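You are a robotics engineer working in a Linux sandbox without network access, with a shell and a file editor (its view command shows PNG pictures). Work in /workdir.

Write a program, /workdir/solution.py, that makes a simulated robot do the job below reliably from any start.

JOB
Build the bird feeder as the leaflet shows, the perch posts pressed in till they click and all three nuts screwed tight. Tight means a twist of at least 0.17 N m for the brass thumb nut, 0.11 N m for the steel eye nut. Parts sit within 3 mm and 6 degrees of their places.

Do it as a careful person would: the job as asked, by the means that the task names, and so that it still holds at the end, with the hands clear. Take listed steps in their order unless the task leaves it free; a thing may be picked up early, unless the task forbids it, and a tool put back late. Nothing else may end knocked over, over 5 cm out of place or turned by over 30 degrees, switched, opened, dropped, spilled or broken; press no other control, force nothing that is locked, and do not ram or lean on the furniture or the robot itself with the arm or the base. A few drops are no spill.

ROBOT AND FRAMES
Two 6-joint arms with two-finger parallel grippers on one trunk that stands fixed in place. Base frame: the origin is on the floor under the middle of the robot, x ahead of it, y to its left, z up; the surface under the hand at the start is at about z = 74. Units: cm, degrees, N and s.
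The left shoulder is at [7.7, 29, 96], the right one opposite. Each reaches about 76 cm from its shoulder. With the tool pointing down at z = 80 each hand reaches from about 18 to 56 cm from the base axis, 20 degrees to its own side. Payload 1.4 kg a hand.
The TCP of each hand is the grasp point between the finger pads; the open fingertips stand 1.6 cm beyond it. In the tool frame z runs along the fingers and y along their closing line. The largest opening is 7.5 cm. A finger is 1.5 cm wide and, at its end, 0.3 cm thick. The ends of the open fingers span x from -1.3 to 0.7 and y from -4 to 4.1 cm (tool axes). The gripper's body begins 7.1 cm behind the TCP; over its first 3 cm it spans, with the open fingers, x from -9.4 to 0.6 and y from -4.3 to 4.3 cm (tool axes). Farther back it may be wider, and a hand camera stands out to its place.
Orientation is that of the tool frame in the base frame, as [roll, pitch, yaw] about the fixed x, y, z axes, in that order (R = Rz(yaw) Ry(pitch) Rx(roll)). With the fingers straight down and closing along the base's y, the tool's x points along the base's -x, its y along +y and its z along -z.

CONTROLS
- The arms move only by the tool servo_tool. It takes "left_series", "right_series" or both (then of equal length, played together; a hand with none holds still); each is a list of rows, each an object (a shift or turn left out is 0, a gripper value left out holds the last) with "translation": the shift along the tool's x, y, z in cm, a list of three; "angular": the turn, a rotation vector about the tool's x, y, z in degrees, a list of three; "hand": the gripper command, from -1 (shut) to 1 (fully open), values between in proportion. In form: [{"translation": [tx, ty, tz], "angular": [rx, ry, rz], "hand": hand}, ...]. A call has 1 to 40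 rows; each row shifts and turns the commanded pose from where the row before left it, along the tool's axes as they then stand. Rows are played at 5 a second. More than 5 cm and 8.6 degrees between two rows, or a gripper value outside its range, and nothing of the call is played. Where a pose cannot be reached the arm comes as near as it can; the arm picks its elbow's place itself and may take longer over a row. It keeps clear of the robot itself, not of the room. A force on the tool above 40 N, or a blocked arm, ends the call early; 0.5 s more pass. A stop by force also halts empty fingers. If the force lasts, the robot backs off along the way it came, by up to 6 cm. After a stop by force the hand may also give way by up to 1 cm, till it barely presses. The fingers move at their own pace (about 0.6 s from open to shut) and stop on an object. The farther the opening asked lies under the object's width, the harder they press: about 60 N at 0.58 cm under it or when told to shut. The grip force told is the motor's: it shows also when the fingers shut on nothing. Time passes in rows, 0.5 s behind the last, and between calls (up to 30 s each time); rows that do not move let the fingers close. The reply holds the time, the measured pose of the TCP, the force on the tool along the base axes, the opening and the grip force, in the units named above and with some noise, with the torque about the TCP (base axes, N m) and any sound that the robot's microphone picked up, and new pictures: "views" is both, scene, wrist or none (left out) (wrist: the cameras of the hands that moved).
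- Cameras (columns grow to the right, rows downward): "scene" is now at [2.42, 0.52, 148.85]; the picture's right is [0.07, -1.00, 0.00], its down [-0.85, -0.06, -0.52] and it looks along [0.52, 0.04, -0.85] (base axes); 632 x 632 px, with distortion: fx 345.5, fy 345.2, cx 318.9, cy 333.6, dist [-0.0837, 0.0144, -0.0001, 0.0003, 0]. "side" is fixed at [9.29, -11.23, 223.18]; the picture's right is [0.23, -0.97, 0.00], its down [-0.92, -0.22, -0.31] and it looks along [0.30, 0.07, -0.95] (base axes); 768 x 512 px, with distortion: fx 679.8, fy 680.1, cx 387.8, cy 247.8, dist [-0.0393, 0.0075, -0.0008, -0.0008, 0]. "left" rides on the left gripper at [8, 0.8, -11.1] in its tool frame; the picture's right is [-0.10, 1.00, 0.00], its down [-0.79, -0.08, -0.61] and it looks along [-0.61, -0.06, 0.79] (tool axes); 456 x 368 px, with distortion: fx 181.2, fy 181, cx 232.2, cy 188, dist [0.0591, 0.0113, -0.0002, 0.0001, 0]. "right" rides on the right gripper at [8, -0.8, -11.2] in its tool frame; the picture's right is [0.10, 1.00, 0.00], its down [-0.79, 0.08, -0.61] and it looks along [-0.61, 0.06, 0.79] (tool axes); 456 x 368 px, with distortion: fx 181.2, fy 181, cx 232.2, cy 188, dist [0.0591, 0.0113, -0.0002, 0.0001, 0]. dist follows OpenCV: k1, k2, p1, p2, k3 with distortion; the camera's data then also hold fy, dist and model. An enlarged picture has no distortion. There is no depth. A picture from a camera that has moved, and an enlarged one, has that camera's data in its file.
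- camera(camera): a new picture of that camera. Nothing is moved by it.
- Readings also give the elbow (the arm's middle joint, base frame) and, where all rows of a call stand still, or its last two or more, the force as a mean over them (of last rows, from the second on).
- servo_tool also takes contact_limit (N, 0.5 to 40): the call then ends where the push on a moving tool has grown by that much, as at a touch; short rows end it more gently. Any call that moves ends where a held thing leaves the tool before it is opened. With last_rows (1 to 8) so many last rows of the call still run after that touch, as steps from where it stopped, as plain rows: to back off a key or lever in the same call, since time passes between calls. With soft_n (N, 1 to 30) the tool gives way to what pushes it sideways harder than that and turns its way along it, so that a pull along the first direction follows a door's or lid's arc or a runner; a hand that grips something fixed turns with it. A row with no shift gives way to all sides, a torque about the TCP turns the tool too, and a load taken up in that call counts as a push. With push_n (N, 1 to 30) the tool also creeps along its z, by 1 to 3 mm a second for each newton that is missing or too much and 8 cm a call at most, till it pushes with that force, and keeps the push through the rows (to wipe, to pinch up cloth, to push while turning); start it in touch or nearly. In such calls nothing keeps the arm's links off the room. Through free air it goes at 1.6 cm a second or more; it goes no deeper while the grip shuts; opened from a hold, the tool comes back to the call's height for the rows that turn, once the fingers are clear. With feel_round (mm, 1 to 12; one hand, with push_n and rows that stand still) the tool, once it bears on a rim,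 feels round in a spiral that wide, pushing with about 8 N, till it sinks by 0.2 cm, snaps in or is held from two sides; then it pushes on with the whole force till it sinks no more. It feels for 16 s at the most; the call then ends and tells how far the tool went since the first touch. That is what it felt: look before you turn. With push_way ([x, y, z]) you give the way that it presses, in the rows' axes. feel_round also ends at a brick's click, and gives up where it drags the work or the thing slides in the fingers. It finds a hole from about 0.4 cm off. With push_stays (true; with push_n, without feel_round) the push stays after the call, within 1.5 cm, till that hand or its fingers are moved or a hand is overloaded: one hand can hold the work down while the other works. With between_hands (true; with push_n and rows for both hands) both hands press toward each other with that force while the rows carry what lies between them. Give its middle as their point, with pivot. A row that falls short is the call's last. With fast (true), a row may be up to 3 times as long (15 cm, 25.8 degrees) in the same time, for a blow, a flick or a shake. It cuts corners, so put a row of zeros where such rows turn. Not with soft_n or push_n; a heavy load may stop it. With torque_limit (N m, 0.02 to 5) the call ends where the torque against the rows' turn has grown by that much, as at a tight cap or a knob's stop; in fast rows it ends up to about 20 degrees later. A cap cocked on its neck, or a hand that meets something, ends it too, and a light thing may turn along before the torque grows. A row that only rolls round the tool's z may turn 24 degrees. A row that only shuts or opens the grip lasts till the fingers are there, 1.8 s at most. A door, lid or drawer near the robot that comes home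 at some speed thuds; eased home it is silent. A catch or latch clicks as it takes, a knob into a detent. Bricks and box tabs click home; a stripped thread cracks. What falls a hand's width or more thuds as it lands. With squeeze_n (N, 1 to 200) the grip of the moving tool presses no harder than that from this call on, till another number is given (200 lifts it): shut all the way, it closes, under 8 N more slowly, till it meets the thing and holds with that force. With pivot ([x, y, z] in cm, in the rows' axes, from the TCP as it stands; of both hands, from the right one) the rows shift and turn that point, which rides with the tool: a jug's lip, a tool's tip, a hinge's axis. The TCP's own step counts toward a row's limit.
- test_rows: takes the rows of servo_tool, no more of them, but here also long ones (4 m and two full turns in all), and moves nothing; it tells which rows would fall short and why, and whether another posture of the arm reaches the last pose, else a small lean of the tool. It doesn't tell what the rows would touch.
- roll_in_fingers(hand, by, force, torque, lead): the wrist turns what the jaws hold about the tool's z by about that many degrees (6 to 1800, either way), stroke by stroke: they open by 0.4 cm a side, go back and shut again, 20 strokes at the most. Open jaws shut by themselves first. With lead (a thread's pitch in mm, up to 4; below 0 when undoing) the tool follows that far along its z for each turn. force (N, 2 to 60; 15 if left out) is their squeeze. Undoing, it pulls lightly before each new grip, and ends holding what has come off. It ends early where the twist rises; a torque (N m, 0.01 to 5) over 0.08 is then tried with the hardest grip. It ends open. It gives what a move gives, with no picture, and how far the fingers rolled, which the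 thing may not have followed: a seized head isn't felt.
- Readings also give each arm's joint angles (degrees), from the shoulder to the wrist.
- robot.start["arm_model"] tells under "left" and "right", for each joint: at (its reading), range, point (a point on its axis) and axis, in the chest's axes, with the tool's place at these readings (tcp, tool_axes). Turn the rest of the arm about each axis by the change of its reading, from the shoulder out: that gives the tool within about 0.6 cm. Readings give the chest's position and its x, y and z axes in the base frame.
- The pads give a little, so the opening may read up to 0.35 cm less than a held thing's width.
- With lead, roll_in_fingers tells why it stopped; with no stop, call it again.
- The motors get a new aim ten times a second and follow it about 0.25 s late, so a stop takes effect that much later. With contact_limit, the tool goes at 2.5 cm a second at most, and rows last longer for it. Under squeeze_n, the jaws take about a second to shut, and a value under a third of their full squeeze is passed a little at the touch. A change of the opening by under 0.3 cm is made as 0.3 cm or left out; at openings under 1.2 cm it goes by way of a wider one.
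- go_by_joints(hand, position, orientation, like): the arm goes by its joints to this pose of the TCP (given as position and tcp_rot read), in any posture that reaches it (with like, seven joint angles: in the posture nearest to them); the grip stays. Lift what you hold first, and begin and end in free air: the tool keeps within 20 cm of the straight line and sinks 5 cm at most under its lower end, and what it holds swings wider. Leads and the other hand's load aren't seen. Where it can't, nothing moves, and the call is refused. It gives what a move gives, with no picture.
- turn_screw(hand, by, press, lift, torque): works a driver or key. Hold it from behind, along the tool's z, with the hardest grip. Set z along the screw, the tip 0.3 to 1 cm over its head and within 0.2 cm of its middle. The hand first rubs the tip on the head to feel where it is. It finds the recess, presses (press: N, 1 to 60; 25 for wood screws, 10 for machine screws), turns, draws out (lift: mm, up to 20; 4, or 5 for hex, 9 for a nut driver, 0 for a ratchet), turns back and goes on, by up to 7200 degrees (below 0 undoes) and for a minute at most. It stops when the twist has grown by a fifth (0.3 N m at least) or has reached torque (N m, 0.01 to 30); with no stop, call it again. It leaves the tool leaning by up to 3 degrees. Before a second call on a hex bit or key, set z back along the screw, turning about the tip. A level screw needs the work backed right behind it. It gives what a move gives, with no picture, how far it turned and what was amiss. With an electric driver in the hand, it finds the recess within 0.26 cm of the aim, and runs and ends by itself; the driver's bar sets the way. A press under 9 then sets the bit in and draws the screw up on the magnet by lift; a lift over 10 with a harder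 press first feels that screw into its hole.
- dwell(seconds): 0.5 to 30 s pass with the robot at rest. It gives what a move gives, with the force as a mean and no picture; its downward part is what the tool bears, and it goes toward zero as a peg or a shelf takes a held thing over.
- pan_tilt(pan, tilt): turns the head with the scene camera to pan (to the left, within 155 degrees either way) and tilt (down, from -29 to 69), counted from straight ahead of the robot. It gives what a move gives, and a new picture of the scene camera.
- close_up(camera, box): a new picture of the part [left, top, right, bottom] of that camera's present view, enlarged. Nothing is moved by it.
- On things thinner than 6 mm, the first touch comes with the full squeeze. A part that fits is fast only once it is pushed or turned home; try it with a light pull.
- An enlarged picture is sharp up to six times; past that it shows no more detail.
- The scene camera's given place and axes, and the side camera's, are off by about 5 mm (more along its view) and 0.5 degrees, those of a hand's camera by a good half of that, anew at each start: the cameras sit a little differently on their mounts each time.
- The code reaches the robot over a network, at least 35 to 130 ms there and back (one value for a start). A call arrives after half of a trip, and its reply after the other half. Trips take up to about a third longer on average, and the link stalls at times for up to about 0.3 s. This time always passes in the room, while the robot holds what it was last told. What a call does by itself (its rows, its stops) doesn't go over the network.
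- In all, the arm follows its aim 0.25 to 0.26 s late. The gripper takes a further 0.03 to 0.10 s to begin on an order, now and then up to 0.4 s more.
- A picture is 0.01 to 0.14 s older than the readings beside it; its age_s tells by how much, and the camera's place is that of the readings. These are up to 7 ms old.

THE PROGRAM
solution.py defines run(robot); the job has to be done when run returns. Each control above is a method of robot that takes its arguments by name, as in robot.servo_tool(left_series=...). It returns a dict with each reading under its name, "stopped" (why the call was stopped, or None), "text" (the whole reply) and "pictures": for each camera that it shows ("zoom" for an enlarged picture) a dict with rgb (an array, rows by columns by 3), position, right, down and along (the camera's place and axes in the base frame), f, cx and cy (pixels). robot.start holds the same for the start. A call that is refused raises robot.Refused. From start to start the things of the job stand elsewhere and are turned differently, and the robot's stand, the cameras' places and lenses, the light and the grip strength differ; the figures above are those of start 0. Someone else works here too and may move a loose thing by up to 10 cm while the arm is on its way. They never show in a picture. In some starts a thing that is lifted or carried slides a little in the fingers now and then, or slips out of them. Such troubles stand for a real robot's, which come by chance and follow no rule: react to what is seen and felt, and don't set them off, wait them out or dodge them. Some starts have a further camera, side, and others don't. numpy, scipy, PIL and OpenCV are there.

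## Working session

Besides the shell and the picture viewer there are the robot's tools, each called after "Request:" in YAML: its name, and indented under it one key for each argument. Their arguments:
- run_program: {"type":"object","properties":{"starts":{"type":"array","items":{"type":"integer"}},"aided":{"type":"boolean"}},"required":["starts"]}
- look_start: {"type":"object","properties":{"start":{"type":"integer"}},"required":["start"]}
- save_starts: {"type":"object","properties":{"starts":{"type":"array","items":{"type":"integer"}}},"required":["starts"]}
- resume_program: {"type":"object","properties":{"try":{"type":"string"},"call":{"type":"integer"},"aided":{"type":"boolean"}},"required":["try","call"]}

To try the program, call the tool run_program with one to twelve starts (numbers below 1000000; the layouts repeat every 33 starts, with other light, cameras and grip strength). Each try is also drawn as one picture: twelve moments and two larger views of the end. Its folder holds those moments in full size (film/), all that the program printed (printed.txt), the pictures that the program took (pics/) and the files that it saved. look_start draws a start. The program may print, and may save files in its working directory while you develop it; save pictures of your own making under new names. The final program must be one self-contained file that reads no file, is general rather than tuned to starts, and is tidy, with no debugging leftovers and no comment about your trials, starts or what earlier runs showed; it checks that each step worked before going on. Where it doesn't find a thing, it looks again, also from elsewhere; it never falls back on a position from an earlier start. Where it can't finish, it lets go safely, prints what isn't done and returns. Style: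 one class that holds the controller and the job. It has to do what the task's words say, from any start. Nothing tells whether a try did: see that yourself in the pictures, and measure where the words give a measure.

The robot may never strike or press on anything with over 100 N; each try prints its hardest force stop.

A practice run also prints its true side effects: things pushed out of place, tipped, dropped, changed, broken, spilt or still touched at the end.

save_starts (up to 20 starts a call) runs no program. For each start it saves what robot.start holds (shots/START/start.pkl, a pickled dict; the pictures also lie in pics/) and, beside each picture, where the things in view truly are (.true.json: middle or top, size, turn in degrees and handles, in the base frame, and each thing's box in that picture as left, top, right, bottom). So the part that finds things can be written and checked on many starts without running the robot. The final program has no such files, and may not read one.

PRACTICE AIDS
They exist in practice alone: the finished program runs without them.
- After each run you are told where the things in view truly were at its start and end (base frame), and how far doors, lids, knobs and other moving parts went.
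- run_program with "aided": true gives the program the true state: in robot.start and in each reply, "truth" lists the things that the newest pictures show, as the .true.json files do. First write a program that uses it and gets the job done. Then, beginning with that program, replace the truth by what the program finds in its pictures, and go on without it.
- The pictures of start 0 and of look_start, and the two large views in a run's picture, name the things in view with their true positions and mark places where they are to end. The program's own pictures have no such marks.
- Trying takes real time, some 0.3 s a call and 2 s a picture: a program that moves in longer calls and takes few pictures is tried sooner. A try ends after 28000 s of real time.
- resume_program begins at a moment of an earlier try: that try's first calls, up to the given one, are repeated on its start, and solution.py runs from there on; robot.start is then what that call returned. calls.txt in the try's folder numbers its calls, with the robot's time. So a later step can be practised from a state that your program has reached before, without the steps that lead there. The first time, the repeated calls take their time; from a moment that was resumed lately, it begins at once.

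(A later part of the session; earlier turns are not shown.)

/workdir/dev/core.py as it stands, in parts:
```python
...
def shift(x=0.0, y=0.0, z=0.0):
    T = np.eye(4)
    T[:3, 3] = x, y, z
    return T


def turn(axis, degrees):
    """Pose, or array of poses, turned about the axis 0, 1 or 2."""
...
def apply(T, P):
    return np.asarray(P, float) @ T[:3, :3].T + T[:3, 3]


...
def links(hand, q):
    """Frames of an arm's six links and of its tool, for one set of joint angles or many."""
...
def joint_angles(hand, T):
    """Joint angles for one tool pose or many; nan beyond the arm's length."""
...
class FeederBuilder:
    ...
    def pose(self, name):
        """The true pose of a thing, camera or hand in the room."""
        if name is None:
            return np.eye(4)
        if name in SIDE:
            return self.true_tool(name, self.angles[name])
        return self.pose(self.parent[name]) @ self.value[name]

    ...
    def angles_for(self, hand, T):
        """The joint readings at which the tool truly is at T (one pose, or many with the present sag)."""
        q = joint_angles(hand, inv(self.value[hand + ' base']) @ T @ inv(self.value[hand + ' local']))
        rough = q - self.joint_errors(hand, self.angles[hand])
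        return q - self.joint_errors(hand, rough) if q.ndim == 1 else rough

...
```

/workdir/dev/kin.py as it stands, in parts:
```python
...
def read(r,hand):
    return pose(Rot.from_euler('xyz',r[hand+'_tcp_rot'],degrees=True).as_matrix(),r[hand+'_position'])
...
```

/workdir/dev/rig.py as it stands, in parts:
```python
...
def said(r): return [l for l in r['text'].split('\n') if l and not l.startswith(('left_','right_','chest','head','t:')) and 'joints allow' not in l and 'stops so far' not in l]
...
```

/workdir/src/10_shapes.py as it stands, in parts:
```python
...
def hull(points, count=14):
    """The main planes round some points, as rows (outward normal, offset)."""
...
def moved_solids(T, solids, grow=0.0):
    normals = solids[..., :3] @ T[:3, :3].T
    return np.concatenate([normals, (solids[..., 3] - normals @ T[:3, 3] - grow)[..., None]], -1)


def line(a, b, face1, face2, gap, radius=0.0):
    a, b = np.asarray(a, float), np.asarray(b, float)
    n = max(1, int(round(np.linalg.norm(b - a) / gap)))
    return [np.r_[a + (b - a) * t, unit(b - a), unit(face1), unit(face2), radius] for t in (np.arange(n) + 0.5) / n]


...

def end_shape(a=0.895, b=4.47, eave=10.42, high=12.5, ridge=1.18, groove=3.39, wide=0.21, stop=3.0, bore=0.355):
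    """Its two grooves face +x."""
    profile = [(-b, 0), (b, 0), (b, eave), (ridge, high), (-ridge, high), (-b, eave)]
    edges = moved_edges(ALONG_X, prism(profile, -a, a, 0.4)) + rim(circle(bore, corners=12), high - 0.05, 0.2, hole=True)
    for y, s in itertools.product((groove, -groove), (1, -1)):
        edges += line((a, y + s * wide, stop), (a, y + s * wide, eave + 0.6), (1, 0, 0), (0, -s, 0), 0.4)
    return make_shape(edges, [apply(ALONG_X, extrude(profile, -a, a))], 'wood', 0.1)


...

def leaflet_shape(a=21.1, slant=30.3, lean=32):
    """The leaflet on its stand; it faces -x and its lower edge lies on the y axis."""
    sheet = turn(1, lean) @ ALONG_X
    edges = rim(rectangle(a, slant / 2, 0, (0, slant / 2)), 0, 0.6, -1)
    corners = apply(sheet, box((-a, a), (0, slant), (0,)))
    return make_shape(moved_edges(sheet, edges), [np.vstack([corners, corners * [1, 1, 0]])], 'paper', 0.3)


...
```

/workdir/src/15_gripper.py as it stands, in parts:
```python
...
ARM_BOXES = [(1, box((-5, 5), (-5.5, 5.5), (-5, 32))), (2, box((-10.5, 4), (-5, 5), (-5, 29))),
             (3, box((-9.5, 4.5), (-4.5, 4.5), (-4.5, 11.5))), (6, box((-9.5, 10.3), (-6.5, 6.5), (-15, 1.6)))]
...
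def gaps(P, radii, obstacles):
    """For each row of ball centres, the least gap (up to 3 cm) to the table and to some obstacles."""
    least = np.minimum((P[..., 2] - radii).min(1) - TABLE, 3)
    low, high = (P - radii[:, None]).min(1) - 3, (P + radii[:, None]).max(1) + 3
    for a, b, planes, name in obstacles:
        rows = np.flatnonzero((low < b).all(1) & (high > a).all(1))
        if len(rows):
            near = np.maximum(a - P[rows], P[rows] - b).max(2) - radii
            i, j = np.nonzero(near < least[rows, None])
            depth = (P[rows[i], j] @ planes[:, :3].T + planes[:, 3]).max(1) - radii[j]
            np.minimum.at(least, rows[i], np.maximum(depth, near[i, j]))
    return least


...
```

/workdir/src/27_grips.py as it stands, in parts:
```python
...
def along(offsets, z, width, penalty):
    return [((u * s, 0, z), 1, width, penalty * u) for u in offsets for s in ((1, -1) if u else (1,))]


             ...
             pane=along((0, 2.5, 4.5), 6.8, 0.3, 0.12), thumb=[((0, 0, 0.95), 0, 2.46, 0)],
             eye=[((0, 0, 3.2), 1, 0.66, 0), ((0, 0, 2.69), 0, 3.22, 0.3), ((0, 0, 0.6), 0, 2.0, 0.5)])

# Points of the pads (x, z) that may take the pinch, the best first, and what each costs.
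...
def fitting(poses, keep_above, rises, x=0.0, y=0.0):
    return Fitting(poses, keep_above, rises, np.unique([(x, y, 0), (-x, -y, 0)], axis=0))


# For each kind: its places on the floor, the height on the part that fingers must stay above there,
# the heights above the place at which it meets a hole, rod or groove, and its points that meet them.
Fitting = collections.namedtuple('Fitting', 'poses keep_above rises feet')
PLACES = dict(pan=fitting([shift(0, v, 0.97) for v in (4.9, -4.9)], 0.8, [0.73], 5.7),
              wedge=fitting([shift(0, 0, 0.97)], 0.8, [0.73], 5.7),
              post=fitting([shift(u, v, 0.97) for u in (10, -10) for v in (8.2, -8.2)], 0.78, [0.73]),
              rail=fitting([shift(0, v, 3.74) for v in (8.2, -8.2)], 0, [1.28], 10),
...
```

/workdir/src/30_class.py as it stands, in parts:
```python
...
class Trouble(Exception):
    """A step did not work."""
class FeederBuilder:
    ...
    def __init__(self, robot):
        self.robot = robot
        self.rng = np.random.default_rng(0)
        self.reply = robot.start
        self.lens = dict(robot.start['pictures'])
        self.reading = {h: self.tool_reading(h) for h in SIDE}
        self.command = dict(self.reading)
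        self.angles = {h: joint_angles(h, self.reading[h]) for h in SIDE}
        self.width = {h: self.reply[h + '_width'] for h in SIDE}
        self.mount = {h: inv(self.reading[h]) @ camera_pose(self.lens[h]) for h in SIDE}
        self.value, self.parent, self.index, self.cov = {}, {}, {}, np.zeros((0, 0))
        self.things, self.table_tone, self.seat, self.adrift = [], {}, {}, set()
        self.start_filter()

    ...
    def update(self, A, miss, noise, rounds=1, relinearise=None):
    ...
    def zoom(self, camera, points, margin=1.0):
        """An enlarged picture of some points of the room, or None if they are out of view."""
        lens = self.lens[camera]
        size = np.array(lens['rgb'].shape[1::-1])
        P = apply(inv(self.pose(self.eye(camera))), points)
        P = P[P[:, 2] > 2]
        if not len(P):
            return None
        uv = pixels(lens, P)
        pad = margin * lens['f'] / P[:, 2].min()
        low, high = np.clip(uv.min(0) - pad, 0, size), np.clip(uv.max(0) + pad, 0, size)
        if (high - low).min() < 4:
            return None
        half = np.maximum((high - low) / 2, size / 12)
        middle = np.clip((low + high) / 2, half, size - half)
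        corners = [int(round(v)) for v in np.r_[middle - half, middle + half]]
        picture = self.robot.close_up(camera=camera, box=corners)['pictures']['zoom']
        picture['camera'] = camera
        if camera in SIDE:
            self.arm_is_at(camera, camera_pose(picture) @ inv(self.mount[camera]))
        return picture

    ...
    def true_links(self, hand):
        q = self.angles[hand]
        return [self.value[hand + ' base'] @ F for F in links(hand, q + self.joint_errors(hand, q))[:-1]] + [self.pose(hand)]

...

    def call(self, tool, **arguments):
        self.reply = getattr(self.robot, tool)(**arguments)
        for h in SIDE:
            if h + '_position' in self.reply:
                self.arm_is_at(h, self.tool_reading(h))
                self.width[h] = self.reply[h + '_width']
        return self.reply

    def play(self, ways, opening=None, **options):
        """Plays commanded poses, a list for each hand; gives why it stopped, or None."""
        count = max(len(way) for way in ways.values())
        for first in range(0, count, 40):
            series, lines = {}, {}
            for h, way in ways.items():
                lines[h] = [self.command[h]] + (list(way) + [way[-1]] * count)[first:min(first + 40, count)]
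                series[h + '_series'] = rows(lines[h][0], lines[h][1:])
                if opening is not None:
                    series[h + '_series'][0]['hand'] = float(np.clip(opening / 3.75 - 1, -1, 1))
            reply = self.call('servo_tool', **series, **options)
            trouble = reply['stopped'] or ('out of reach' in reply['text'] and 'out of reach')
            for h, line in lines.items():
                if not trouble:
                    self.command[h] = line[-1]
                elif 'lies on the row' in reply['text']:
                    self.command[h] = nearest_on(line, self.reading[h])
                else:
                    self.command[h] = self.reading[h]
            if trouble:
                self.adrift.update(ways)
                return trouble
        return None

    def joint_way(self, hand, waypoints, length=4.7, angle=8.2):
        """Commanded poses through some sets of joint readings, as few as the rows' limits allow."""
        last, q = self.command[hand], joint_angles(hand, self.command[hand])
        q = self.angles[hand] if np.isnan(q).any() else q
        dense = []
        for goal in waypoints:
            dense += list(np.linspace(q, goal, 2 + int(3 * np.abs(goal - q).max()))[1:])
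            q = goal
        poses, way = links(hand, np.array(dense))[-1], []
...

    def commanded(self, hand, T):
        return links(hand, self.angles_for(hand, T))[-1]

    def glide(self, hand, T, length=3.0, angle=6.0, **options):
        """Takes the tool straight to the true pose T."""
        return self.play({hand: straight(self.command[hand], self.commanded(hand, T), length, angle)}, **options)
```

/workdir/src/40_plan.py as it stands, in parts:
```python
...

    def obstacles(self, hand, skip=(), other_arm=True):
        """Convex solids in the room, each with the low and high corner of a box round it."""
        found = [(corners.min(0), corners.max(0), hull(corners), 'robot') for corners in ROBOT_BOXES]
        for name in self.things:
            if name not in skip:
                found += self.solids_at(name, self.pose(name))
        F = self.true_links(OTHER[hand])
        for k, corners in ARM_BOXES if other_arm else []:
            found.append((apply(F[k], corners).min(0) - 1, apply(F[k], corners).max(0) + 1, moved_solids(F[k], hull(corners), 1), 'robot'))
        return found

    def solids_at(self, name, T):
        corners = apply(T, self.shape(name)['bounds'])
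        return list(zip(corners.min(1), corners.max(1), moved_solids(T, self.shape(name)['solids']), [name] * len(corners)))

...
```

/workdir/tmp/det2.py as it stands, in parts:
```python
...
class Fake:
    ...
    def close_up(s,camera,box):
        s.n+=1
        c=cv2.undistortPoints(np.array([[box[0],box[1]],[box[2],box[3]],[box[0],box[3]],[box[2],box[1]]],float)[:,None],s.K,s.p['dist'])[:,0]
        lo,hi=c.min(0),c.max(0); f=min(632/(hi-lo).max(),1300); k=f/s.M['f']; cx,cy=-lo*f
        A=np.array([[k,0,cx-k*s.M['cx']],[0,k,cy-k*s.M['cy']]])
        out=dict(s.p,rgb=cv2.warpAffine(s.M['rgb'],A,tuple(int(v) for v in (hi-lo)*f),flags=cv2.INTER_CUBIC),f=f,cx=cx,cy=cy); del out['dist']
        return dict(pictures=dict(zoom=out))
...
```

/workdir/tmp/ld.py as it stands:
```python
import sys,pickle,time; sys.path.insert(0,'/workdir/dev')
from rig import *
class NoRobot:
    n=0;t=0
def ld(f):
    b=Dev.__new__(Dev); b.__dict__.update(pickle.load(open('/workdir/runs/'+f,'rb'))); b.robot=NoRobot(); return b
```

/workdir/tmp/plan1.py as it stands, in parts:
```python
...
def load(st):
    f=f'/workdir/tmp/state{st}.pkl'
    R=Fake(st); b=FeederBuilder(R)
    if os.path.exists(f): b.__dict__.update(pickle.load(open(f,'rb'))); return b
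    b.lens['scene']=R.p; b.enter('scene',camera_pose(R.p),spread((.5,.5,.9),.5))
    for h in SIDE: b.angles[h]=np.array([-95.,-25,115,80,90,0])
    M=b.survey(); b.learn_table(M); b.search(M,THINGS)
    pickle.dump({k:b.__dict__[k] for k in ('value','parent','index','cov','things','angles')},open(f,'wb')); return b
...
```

View /workdir/tmp/a.jpg

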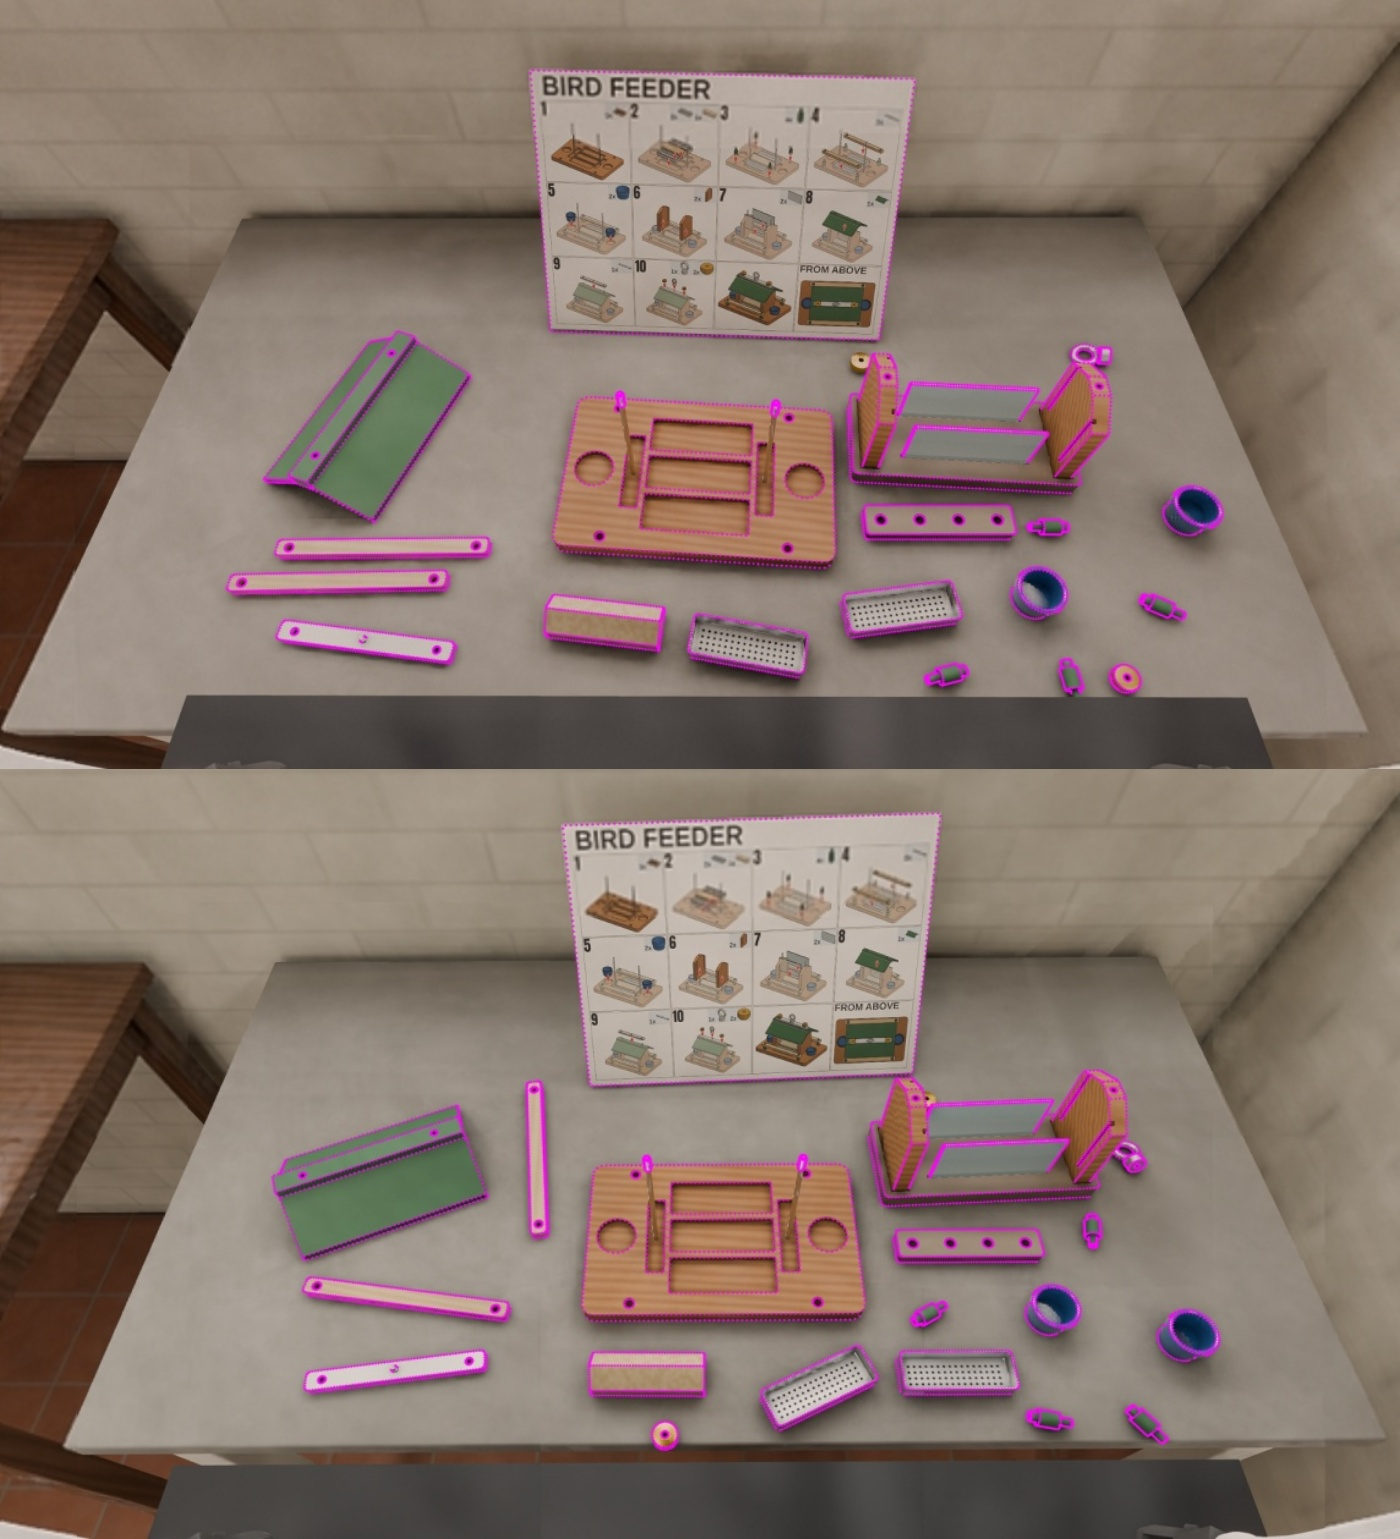

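```bash
cd /workdir; cat > tmp/t.py <<'E'
exec(open('tmp/ld.py').read())
import glob
for f in ['022_start18/snap0132.pkl']+[g[len('runs/'):] for g in sorted(glob.glob('runs/022_start10/snap*'))[2:4]+sorted(glob.glob('runs/022_start11/snap*'))[2:4]]:
    b=ld(f)
    for h in SIDE:
        T=shift(42,0,95)@turn(2,-40*SIDE[h]*0+90*SIDE[h]*-1)@turn(1,180)
        q=b.angles_for(h,T); b.angles[h]=q; A=links(h,q)[-1]; P=b.pose(h)
        B=A@shift(*(P[:3,:3].T@[0,0,-10])); b.angles[h]=joint_angles(h,B)
        print(f,h,b.pose(h)[:3,3]-P[:3,3],b.value[h+' joints'][:6])
E
python3 tmp/t.py; grep -h "lowered" runs/022_start10/out.txt | head -24; cat runs/02[2-5]*/moves.txt | grep '^    ' | sed 's/[0-9.]\+/N/g' | sort | uniq -c | sort -rn | head -20 | cut -c1-260
```

```text
022_start18/snap0132.pkl left [nan nan nan] [ 0.12 -0.14 -1.45 -0.91  0.43 -1.92]
022_start18/snap0132.pkl right [nan nan nan] [ 0.07  0.7   0.57  2.5  -1.28  1.2 ]
022_start10/snap0125.pkl left [nan nan nan] [-0.05  0.01 -1.16 -1.05  1.25 -0.13]
022_start10/snap0125.pkl right [nan nan nan] [ 0.28  0.76 -0.38 -0.84 -0.02 -2.09]
022_start10/snap0137.pkl left [nan nan nan] [-0.05  0.01 -1.16 -1.07  1.27 -0.09]
022_start10/snap0137.pkl right [nan nan nan] [ 0.17  0.83 -0.51 -0.95 -0.07 -2.25]
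022_start11/snap0094.pkl left [nan nan nan] [ 0.11  0.01 -1.14 -0.24  1.08 -1.79]
022_start11/snap0094.pkl right [nan nan nan] [ 0.05  0.96 -1.77 -1.91 -1.94 -0.35]
022_start11/snap0107.pkl left [nan nan nan] [ 0.11  0.01 -1.14 -0.24  1.08 -1.78]
022_start11/snap0107.pkl right [nan nan nan] [-0.    0.69 -1.38 -1.85 -2.13 -0.28]
#67 56s lowered [-0.1  -0.13 13.19 -0.09 -0.13 13.17] [0.9, 1.7, 0.0]
#69 58s lowered [-0.06  0.02  8.25 -0.05  0.02  8.18] [-3.1, -2.7, -1.2]
#71 60s lowered [-0.11 -0.24  3.43 -0.18 -0.24  3.38] [-2.4, -4.9, 0.4]
#73 62s lowered [-0.09 -0.28  1.35 -0.17 -0.28  1.32] [-0.8, -1.0, 0.4]
#148 126s lowered [-0.12 -0.09 13.38 -0.05 -0.09 13.32] [1.3, 1.1, 0.0]
#150 128s lowered [-0.15 -0.11  8.44 -0.09 -0.11  8.38] [-0.5, 0.0, -0.2]
#152 130s lowered [ 0.05 -0.03  3.51  0.08 -0.03  3.47] [-0.2, 0.2, 0.3]
#154 132s lowered [ 0.1  -0.06  1.16  0.14 -0.06  1.09] [0.0, 0.6, -0.5]
#192 161s lowered [-0.94 -0.08  4.97 -0.91  0.01  5.93] [-0.4, -1.2, 2.1]
#194 164s lowered [ 1.06 -0.34  1.86  1.07 -0.62  1.69] [-0.7, -6.6, 10.4]
#196 165s lowered [ 0.55 -0.34 -0.16  0.55 -0.51 -0.07] [1.2, -4.8, 11.0]
#231 191s lowered [ 0.73 -0.17  5.88  0.74 -0.11  5.4 ] [3.7, -1.1, 6.0]
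#233 193s lowered [0.54 0.8  0.75 0.54 0.92 0.4 ] [4.8, 0.3, 1.2]
#235 194s lowered [ 0.51  0.81  0.27  0.52  0.93 -0.03] [2.5, -0.1, -0.3]
      7     strokes: N
      7     fingers rolled: N
      4     stopped in row N (right hand): the torque grew by the amount asked; the commanded pose is now the measured one
      3     stopped: the twist at the wrist rose to the torque asked for
      1     stopped: the jaws are shut, and hold nothing
      1     stopped: the grip shut on nothing
```

```bash
cd /workdir; sed -i 's/turn(2,-40\*SIDE\[h\]\*0+90\*SIDE\[h\]\*-1)/turn(2,-20*SIDE[h])/; s/shift(42,0,95)/shift(38,8*SIDE[h],92)/' tmp/t.py; python3 tmp/t.py;  cat runs/0[12]*/moves.txt | grep -o '\(    \|heard\).*' | sed 's/[0-9.]\+/N/g' | sort | uniq -c | sort -rn | head -30 | cut -c1-260
```

```text
022_start18/snap0132.pkl left [-0.15  0.   -9.98] [ 0.12 -0.14 -1.45 -0.91  0.43 -1.92]
022_start18/snap0132.pkl right [ 0.49  0.08 -9.97] [ 0.07  0.7   0.57  2.5  -1.28  1.2 ]
022_start10/snap0125.pkl left [-0.22 -0.12 -9.96] [-0.05  0.01 -1.16 -1.05  1.25 -0.13]
022_start10/snap0125.pkl right [ -0.12  -0.07 -10.  ] [ 0.28  0.76 -0.38 -0.84 -0.02 -2.09]
022_start10/snap0137.pkl left [-0.23 -0.13 -9.96] [-0.05  0.01 -1.16 -1.07  1.27 -0.09]
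022_start10/snap0137.pkl right [-0.13 -0.08 -9.99] [ 0.17  0.83 -0.51 -0.95 -0.07 -2.25]
022_start11/snap0094.pkl left [-0.08 -0.17 -9.96] [ 0.11  0.01 -1.14 -0.24  1.08 -1.79]
022_start11/snap0094.pkl right [-0.08 -0.43 -9.98] [ 0.05  0.96 -1.77 -1.91 -1.94 -0.35]
022_start11/snap0107.pkl left [-0.08 -0.17 -9.96] [ 0.11  0.01 -1.14 -0.24  1.08 -1.78]
022_start11/snap0107.pkl right [-0.04 -0.46 -9.97] [-0.    0.69 -1.38 -1.85 -2.13 -0.28]
     97     stops so far: N, the hardest at N N
      7     strokes: N
      7     fingers rolled: N
      6     heard: snap
      4     stopped in row N (right hand): the torque grew by the amount asked; the commanded pose is now the measured one
      3     stopped: the twist at the wrist rose to the torque asked for
      2     stopped in row N (left hand): the force on the tool passed its limit at N N (the readings are from after the stop); the commanded pose is now the measured one
      2     stopped in row N (left hand): the force on the tool changed by as much as was asked; the commanded pose now lies on the row's line, as far along as the tool got
      1     the right tool went since the first touch: [N, -N, -N]
      1     stopped: the jaws are shut, and hold nothing
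      1     stopped: the grip shut on nothing
      1     stopped in row N (right hand): the force on the tool changed by as much as was asked; the commanded pose now lies on the row's line, as far along as the tool got
      1     stopped in row N (right hand): it sank and bears again, or is held from two sides; the commanded pose is now the measured one
```

```bash
cd /workdir; cp -r src src_old_ctx4; python3 - <<'E'
import re
def sub(f,a,b,n=1):
    s=open(f).read(); assert s.count(a)>=1,(f,a); assert n is None or s.count(a)==n,(f,a,s.count(a)); open(f,'w').write(s.replace(a,b))
# shapes: groove mouths
sub('src/10_shapes.py',"""wide=0.21, stop=3.0, bore=0.355):""","""wide=0.21, deep=0.54, stop=3.0, bore=0.355):""")
sub('src/10_shapes.py',"""        edges += line((a, y + s * wide, stop), (a, y + s * wide, eave + 0.6), (1, 0, 0), (0, -s, 0), 0.4)
""","""        lip, slope = y + s * wide, (high - eave) / (b - ridge)
        mouth = (a, lip, eave + slope * (b - abs(lip)))
        edges += line((a, lip, stop), mouth, (1, 0, 0), (0, -s, 0), 0.4)
        edges += line(mouth, np.add(mouth, (-deep, 0, 0)), (0, slope * np.sign(y), 1), (0, -s, 0), 0.14)
""")
sub('src/10_shapes.py',"'drab')\n\n\n\ndef leaflet","'drab')\n\n\ndef leaflet")
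# grips
sub('src/27_grips.py',"""             eye=[((0, 0, 3.2), 1, 0.66, 0), ((0, 0, 2.69), 0, 3.22, 0.3), ((0, 0, 0.6), 0, 2.0, 0.5)])
""","""             eye=[((0, 0, 3.2), 1, 0.66, 0), ((0, 0, 2.69), 0, 3.22, 0.3), ((0, 0, 0.6), 0, 2.0, 0.5), ((0, 0, 2.15), 2, 4.3, 1.5)],
             holder=along((0, 2, 4), 0.8, 3.4, 0.1), rack=[((u, 0, 1.3), 0, 0.86, 0) for u in (12.03, -12.03)],
             floor=[((0, v, 1.35), 1, 2.48, 0) for v in (8.26, -8.26)] + [((u, 0, 1.35), 0, 1.05, 0) for u in (14.48, -14.48)])
HOLLOW = dict(floor=0.97, rack=0.6)    # how high the bottoms of their recesses are
# For turning a nut: the fingers' opening, the height of their pinch, and the twist (N m) to end with.
WRENCH = dict(thumb=(3.3, 1.1, 0.26), eye=(4.3, 2.8, 0.19))
PITCH = 0.1
""")
sub('src/27_grips.py',"""PLACES = dict(pan=fitting([shift(0, v, 0.97) for v in (4.9, -4.9)], 0.8, [0.73], 5.7),
              wedge=fitting([shift(0, 0, 0.97)], 0.8, [0.73], 5.7),
""","""PLACES = dict(wedge=fitting([shift(0, 0, 0.97)], 0.8, [0.73], 5.7),
              pan=fitting([shift(0, v, 0.97) for v in (4.9, -4.9)], 0.8, [0.73], 5.7),
""")
sub('src/27_grips.py',"""# For each kind: its places on the floor, the height""","""# For each kind, in the leaflet's order: its places on the floor, the height""")
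# class
sub('src/30_class.py',"""        self.things, self.table_tone, self.seat, self.adrift = [], {}, {}, set()
""","""        self.things, self.table_tone, self.table = [], {}, None
        self.seat, self.fast, self.home = {}, set(), {}    # fitted parts, fastened ones, stands' own places
        self.pinch, self.adrift, self.clicks, self.setbacks = {}, set(), 0, 0
""")
sub('src/30_class.py',"""        picture = self.robot.close_up(camera=camera, box=corners)['pictures']['zoom']
""","""        picture = self.ask('close_up', camera=camera, box=corners)['pictures']['zoom']
""")
sub('src/30_class.py',"""    def call(self, tool, **arguments):
        self.reply = getattr(self.robot, tool)(**arguments)
""","""    def ask(self, tool, **arguments):
        try:
            reply = getattr(self.robot, tool)(**arguments)
        except self.robot.Refused as refusal:
            raise Trouble(f'the robot refused a call: {refusal}') from refusal
        self.clicks += any(said.startswith('heard') and 'snap' in said for said in reply['text'].splitlines())
        return reply

    def call(self, tool, **arguments):
        self.reply = self.ask(tool, **arguments)
""")
sub('src/30_class.py',"""            if trouble:
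                self.adrift.update(ways)
                return trouble
        return None
""","""            if trouble:
                self.adrift.update(ways)
                return trouble
            if any(self.has_slipped(h) for h in ways):
                raise Trouble('a part slipped out of the fingers')
        return None

    def held(self, hand):
        return next((n for n in self.things if self.parent[n] == hand), None)

    def has_slipped(self, hand):
        return self.held(hand) is not None and self.width[hand] < min(0.4 * self.pinch[hand], 0.5)
""")
sub('src/30_class.py',"""    def commanded(self, hand, T):
        return links(hand, self.angles_for(hand, T))[-1]
""","""    def commanded(self, hand, T):
        q = self.angles_for(hand, T)
        if np.isnan(q).any():
            raise Trouble(f'the {hand} arm is too short for a pose')
        return links(hand, q)[-1]
""")
# plan
sub('src/40_plan.py',"""    def obstacles(self, hand, skip=(), other_arm=True):
        \"\"\"Convex solids in the room, each with the low and high corner of a box round it.\"\"\"""","""    def obstacles(self, skip=(), arm=None):
        \"\"\"Convex solids in the room, each with the low and high corner of a box round it.\"\"\"""")
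sub('src/40_plan.py',"""        F = self.true_links(OTHER[hand])
        for k, corners in ARM_BOXES if other_arm else []:
            found.append((apply(F[k], corners).min(0) - 1, apply(F[k], corners).max(0) + 1, moved_solids(F[k], hull(corners), 1), 'robot'))
""","""        for k, corners in ARM_BOXES if arm else []:
            F = self.true_links(arm)[k]
            found.append((apply(F, corners).min(0) - 1, apply(F, corners).max(0) + 1, moved_solids(F, hull(corners), 1)))
""")
sub('src/40_plan.py',"hull(corners), 'robot') for","hull(corners)) for")
sub('src/40_plan.py',", [name] * len(corners)))","))")
sub('src/15_gripper.py',"for a, b, planes, name in obstacles:","for a, b, planes in obstacles:")
E
grep -n "heard" runs/021*/out.txt runs/02*/moves.txt runs/01*/moves.txt | head -3; python3 - <<'E'
import pickle
d=pickle.load(open('/workdir/runs/023_start18/snap0388.pkl','rb')); print(d['reply']['text'])
E
python3 - <<'E'
import json,glob
for s in (12,6,0):
    f=glob.glob(f'/workdir/shots/{s}/pics/*side*.true.json')+glob.glob(f'/workdir/shots/{s}/pics/*scene*.true.json')
    d=json.load(open(f[0])); 
    t=d if isinstance(d,list) else d.get('things',d)
    print(s,f[0],[(x['name'][-10:],x.get('middle',x.get('top'))[:2]) for x in t])
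E
```

```text
runs/021_start8/moves.txt:10:    heard: snap
runs/021_start8/moves.txt:23:    heard: snap
runs/017_start8/moves.txt:22:    heard: snap
t: 368.8
left_position: [-5.53, 50.01, 88.81]
left_tcp_rot: [-179.8, 5.0, -60.2]
left_force: [-0.3, 0.4, 0.1]
left_ft_torque: [0.0, -0.02, -0.03]
left_width: 2.39
left_finger_force: 0.1
left_joint angles: [-120.1, -0.1, 0.0, 125.4, 49.7, 89.7, -0.2]
left_elbow: [4.99, 31.71, 122.4]
right_position: [43.81, -8.55, 93.35]
right_tcp_rot: [175.1, 7.4, 134.3]
right_force: [1.3, 0.3, -0.5]
right_ft_torque: [-0.02, 0.01, 0.01]
right_width: 2.42
right_finger_force: 33.0
right_joint angles: [26.2, 33.7, 0.0, 70.7, 68.7, 95.5, 71.2]
right_elbow: [20.89, -22.7, 117.99]
right joints allow a turn about the tool's z of: [40.0, -200.0]
chest position: [-0.0, -0.0, 96.01]
chest axes: [[1.0, 0.0, 0.0], [0.0, 1.0, 0.0], [0.0, 0.0, 1.0]]
head pan, tilt: [-0.1, 58.0]Traceback (most recent call last):
  File "<stdin>", line 6, in <module>
TypeError: 'NoneType' object is not subscriptable
```

```bash
cd /workdir; python3 - <<'E'
import json,glob
for s in (12,6,0):
    f=glob.glob(f'/workdir/shots/{s}/pics/*.true.json'); seen={}
    for g in f:
        d=json.load(open(g)); t=d if isinstance(d,list) else d.get('things',d)
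        for x in t:
            p=[v for k,v in x.items() if k in('middle','top','position','at','centre')]
            seen[(x['name'][-9:],tuple(round(v) for v in p[0][:2]) if p else None)]=1
    print(s,list(seen))
print(x)
E
cat src/25_find.py | sed -n 1,103p
```

```text
12 [('der floor', (67, 10)), ('eed wedge', (47, 22)), (' seed pan', (46, 8)), ('water cup', (41, -28)), ('erch rail', (49, 38)), ('opper end', (69, -11)), ('pper pane', (66, -22)), (' seed pan', (47, -16)), ('water cup', (55, -36)), ('erch rail', (54, 40)), ('opper end', (69, -32)), ('pper pane', (72, -22)), ('eder roof', (64, 47)), ('anger bar', (42, 40)), ('erch post', (79, -39)), ('erch post', (48, -6))]
6 [('der floor', (53, 3)), ('eed wedge', (39, 15)), (' seed pan', (37, -6)), ('water cup', (37, -43)), ('erch rail', (44, 35)), ('opper end', (65, -18)), ('pper pane', (62, -29)), (' seed pan', (34, -23)), ('water cup', (44, -31)), ('erch rail', (55, 32)), ('opper end', (66, -40)), ('pper pane', (68, -29)), ('eder roof', (72, 41)), ('anger bar', (37, 42)), ('erch post', (45, -16)), ('erch post', (56, -49))]
0 [('der floor', (54, 11)), ('eed wedge', (37, 14)), (' seed pan', (34, -1)), ('water cup', (46, -31)), ('erch rail', (39, 39)), ('opper end', (57, -11)), ('pper pane', (54, -22)), (' seed pan', (34, -18)), ('water cup', (42, -39)), ('erch rail', (43, 40)), ('opper end', (58, -32)), ('pper pane', (60, -22)), ('eder roof', (69, 42)), ('anger bar', (34, 34)), ('erch post', (42, -8)), ('erch post', (68, 3))]
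{'name': 'green perch post', 'centre': [67.5, 3.2, 74.8], 'size': [1.6, 1.6, 4.0], 'yaw': -71.0, 'tilt': 90, 'foot_top_z': [74.0, 75.6], 'box': [203, 242, 216, 249]}


# ---------------------------------------------------------------- finding shapes in pictures

def endless(picture):
    """A picture's camera without the picture's borders."""
    return dict(f=picture['f'], rgb=np.broadcast_to(0, (40000, 40000, 3)), cx=20000, cy=20000)


def mosaic(whole, tiles):
    """Pastes enlarged pictures over one that was taken from the same place and shows them all."""
    f = min(tile['f'] for tile in tiles)
    k = f / whole['f']
    size = tuple(int(n * k) for n in whole['rgb'].shape[1::-1])
    joined = dict(rgb=np.zeros(size[::-1] + (3,), np.uint8), f=f, cx=k * whole['cx'], cy=k * whole['cy'], camera=whole['camera'])
    for t in [whole] + tiles:
        k = f / t['f']
        M = np.array([[k, 0, joined['cx'] - k * t['cx']], [0, k, joined['cy'] - k * t['cy']]])
        cv2.warpAffine(t['rgb'], M, size, joined['rgb'], cv2.INTER_LINEAR, cv2.BORDER_REPLICATE if t is whole else cv2.BORDER_TRANSPARENT)
    return joined


def ground(picture, view, uv, z):
    """Where the rays of some pixels meet a level plane; `view` is the camera's pose."""
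    uv = np.asarray(uv, float)
    ray = np.concatenate([(uv - [picture['cx'], picture['cy']]) / picture['f'], np.ones(uv.shape[:-1] + (1,))], -1)
    ray = ray @ view[:3, :3].T
    return view[:3, 3] + ray * (z - view[2, 3]) / np.minimum(ray[..., 2:], -1e-3)


def likeness(relative_tones, colour):
    mean, deviation = np.array(COLOURS[colour], np.float32)
    return np.exp(-0.125 * (((relative_tones - mean) / deviation) ** 2).sum(-1) ** 2)


def standing_out(picture, scale):
    """Where a picture (`scale` pixels to the cm) has sharp edges or is brighter than its surroundings."""
    bright = tones(picture)[..., 0]
    coarse = cv2.resize(bright, None, fx=2 / scale, fy=2 / scale, interpolation=cv2.INTER_AREA)
    round_about = cv2.medianBlur(np.uint8(80 * (coarse - 3)), 21) / np.float32(80) + 3
    sharp = np.abs(bright - cv2.GaussianBlur(bright, (0, 0), 0.15 * scale)) > 0.07
    found = cv2.medianBlur(np.uint8(sharp | (bright > cv2.resize(round_about, bright.shape[::-1]) + 0.17)), 3)
    return cv2.morphologyEx(found, cv2.MORPH_CLOSE, np.ones((int(0.7 * scale) | 1,) * 2, np.uint8))


def blot(mask, picture, P, value=0, grow=0):
    """Paints the outline of some points (camera frame) into a mask."""
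    if (P[:, 2] > 1).any():
        outline = cv2.convexHull(np.clip(pixels(picture, P), -9000, 9000).astype(np.int32))
        cv2.fillConvexPoly(mask, outline, value)
        cv2.polylines(mask, [outline], True, value, 1 + 2 * int(grow))


def patches(mask, join):
    """Area and box (left, top, right, bottom) of a mask's patches, the largest first."""
    joined = cv2.dilate(mask.astype(np.uint8), np.ones((2 * join + 1,) * 2, np.uint8))
    count, labels, stats, _ = cv2.connectedComponentsWithStats(joined)
    areas = np.bincount(labels[mask], minlength=count)
    return [(areas[k], np.r_[stats[k, :2], stats[k, :2] + stats[k, 2:4]]) for k in 1 + np.argsort(-areas[1:])]


def match_shape(picture, view, shape, rest_poses, window, like, free):
    """Tries a shape at all headings and places in a window.  Gives (score, pose in the room), the best first."""
    middle = ground(picture, view, (window[:2] + window[2:]) / 2, TABLE + apply(rest_poses[0], shape['middle'])[2])
    scale = picture['f'] / apply(inv(view), middle)[2]
    radius = scale * np.linalg.norm(shape['size']) / 2
    level = int(np.clip(2 ** np.round(np.log2(radius ** 0.5 / 2.6)), 1, 8))
    pad = int(1.5 * radius / level) + 3
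    low, high = (window[:2] // level).astype(int), (window[2:] // level).astype(int) + 1

    def cut(image, outside):
        image = np.pad(image[max(low[1] - pad, 0):high[1] + pad, max(low[0] - pad, 0):high[0] + pad],
                       [(max(pad - low[1], 0), 2 * pad), (max(pad - low[0], 0), 2 * pad)], constant_values=outside)
        return np.lib.stride_tricks.sliding_window_view(image, (high - low)[::-1])

    def small(image):
        return cv2.resize(image.astype(np.float32), None, fx=1 / level, fy=1 / level, interpolation=cv2.INTER_AREA)

    known = small(free)
    edges = [cut(m * known + 0.25 * (1 - known), 0.25) for m in edge_maps(picture, level)]
    colour = cut(small(like) * known + 0.4 * (1 - known), 0.4)
    centre, found = pixels(picture, apply(inv(view), middle)), []
    for rest in rest_poses:
        upright = np.hypot(*rest[2, :2]) < 0.01
        span = shape['headings'] if upright else 360
        for yaw in np.linspace(-span / 2, span / 2, int(np.ceil(span * DEG * radius / (2.0 * level))), endpoint=False):
            T = shift(middle[0], middle[1], TABLE) @ turn(2, yaw) @ rest
            P, normals, outline, _ = visible_edges(endless(picture), shape, inv(view) @ T, NOTHING)
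            if outline.sum() < 12:
                continue
            some = np.unique(np.linspace(0, len(P) - 1, 110).astype(int))
            at = (pixels(picture, apply(inv(view) @ T, P[some])) - centre) / level + pad
            normals, outline = normals[some], outline[some]
            ways = np.round(np.arctan2(normals[:, 1], normals[:, 0]) * 8 / np.pi).astype(int) % 8
            score = sum(edges[w][v, u] for w, (u, v) in zip(ways, np.clip(np.round(at), 0, 2 * pad).astype(int))) / len(some)
            inside = (at - 1.3 * normals - pad) * np.resize([1, 1, 0.5], len(at))[:, None] + pad
            for points, weight in ((inside, 0.4), (at + 2.5 * normals, -0.2)):
                points = np.clip(np.round(points[outline][::2]), 0, 2 * pad).astype(int)
                score += weight * sum(colour[v, u] for u, v in points) / len(points)
            best = np.unravel_index(score.argmax(), score.shape)
            place = ground(picture, view, (low + best[::-1] + 0.5) * level - 0.5, middle[2])
            found.append((score[best], shift(*(place - middle)) @ T))
    return sorted(found, key=lambda f: -f[0])
```

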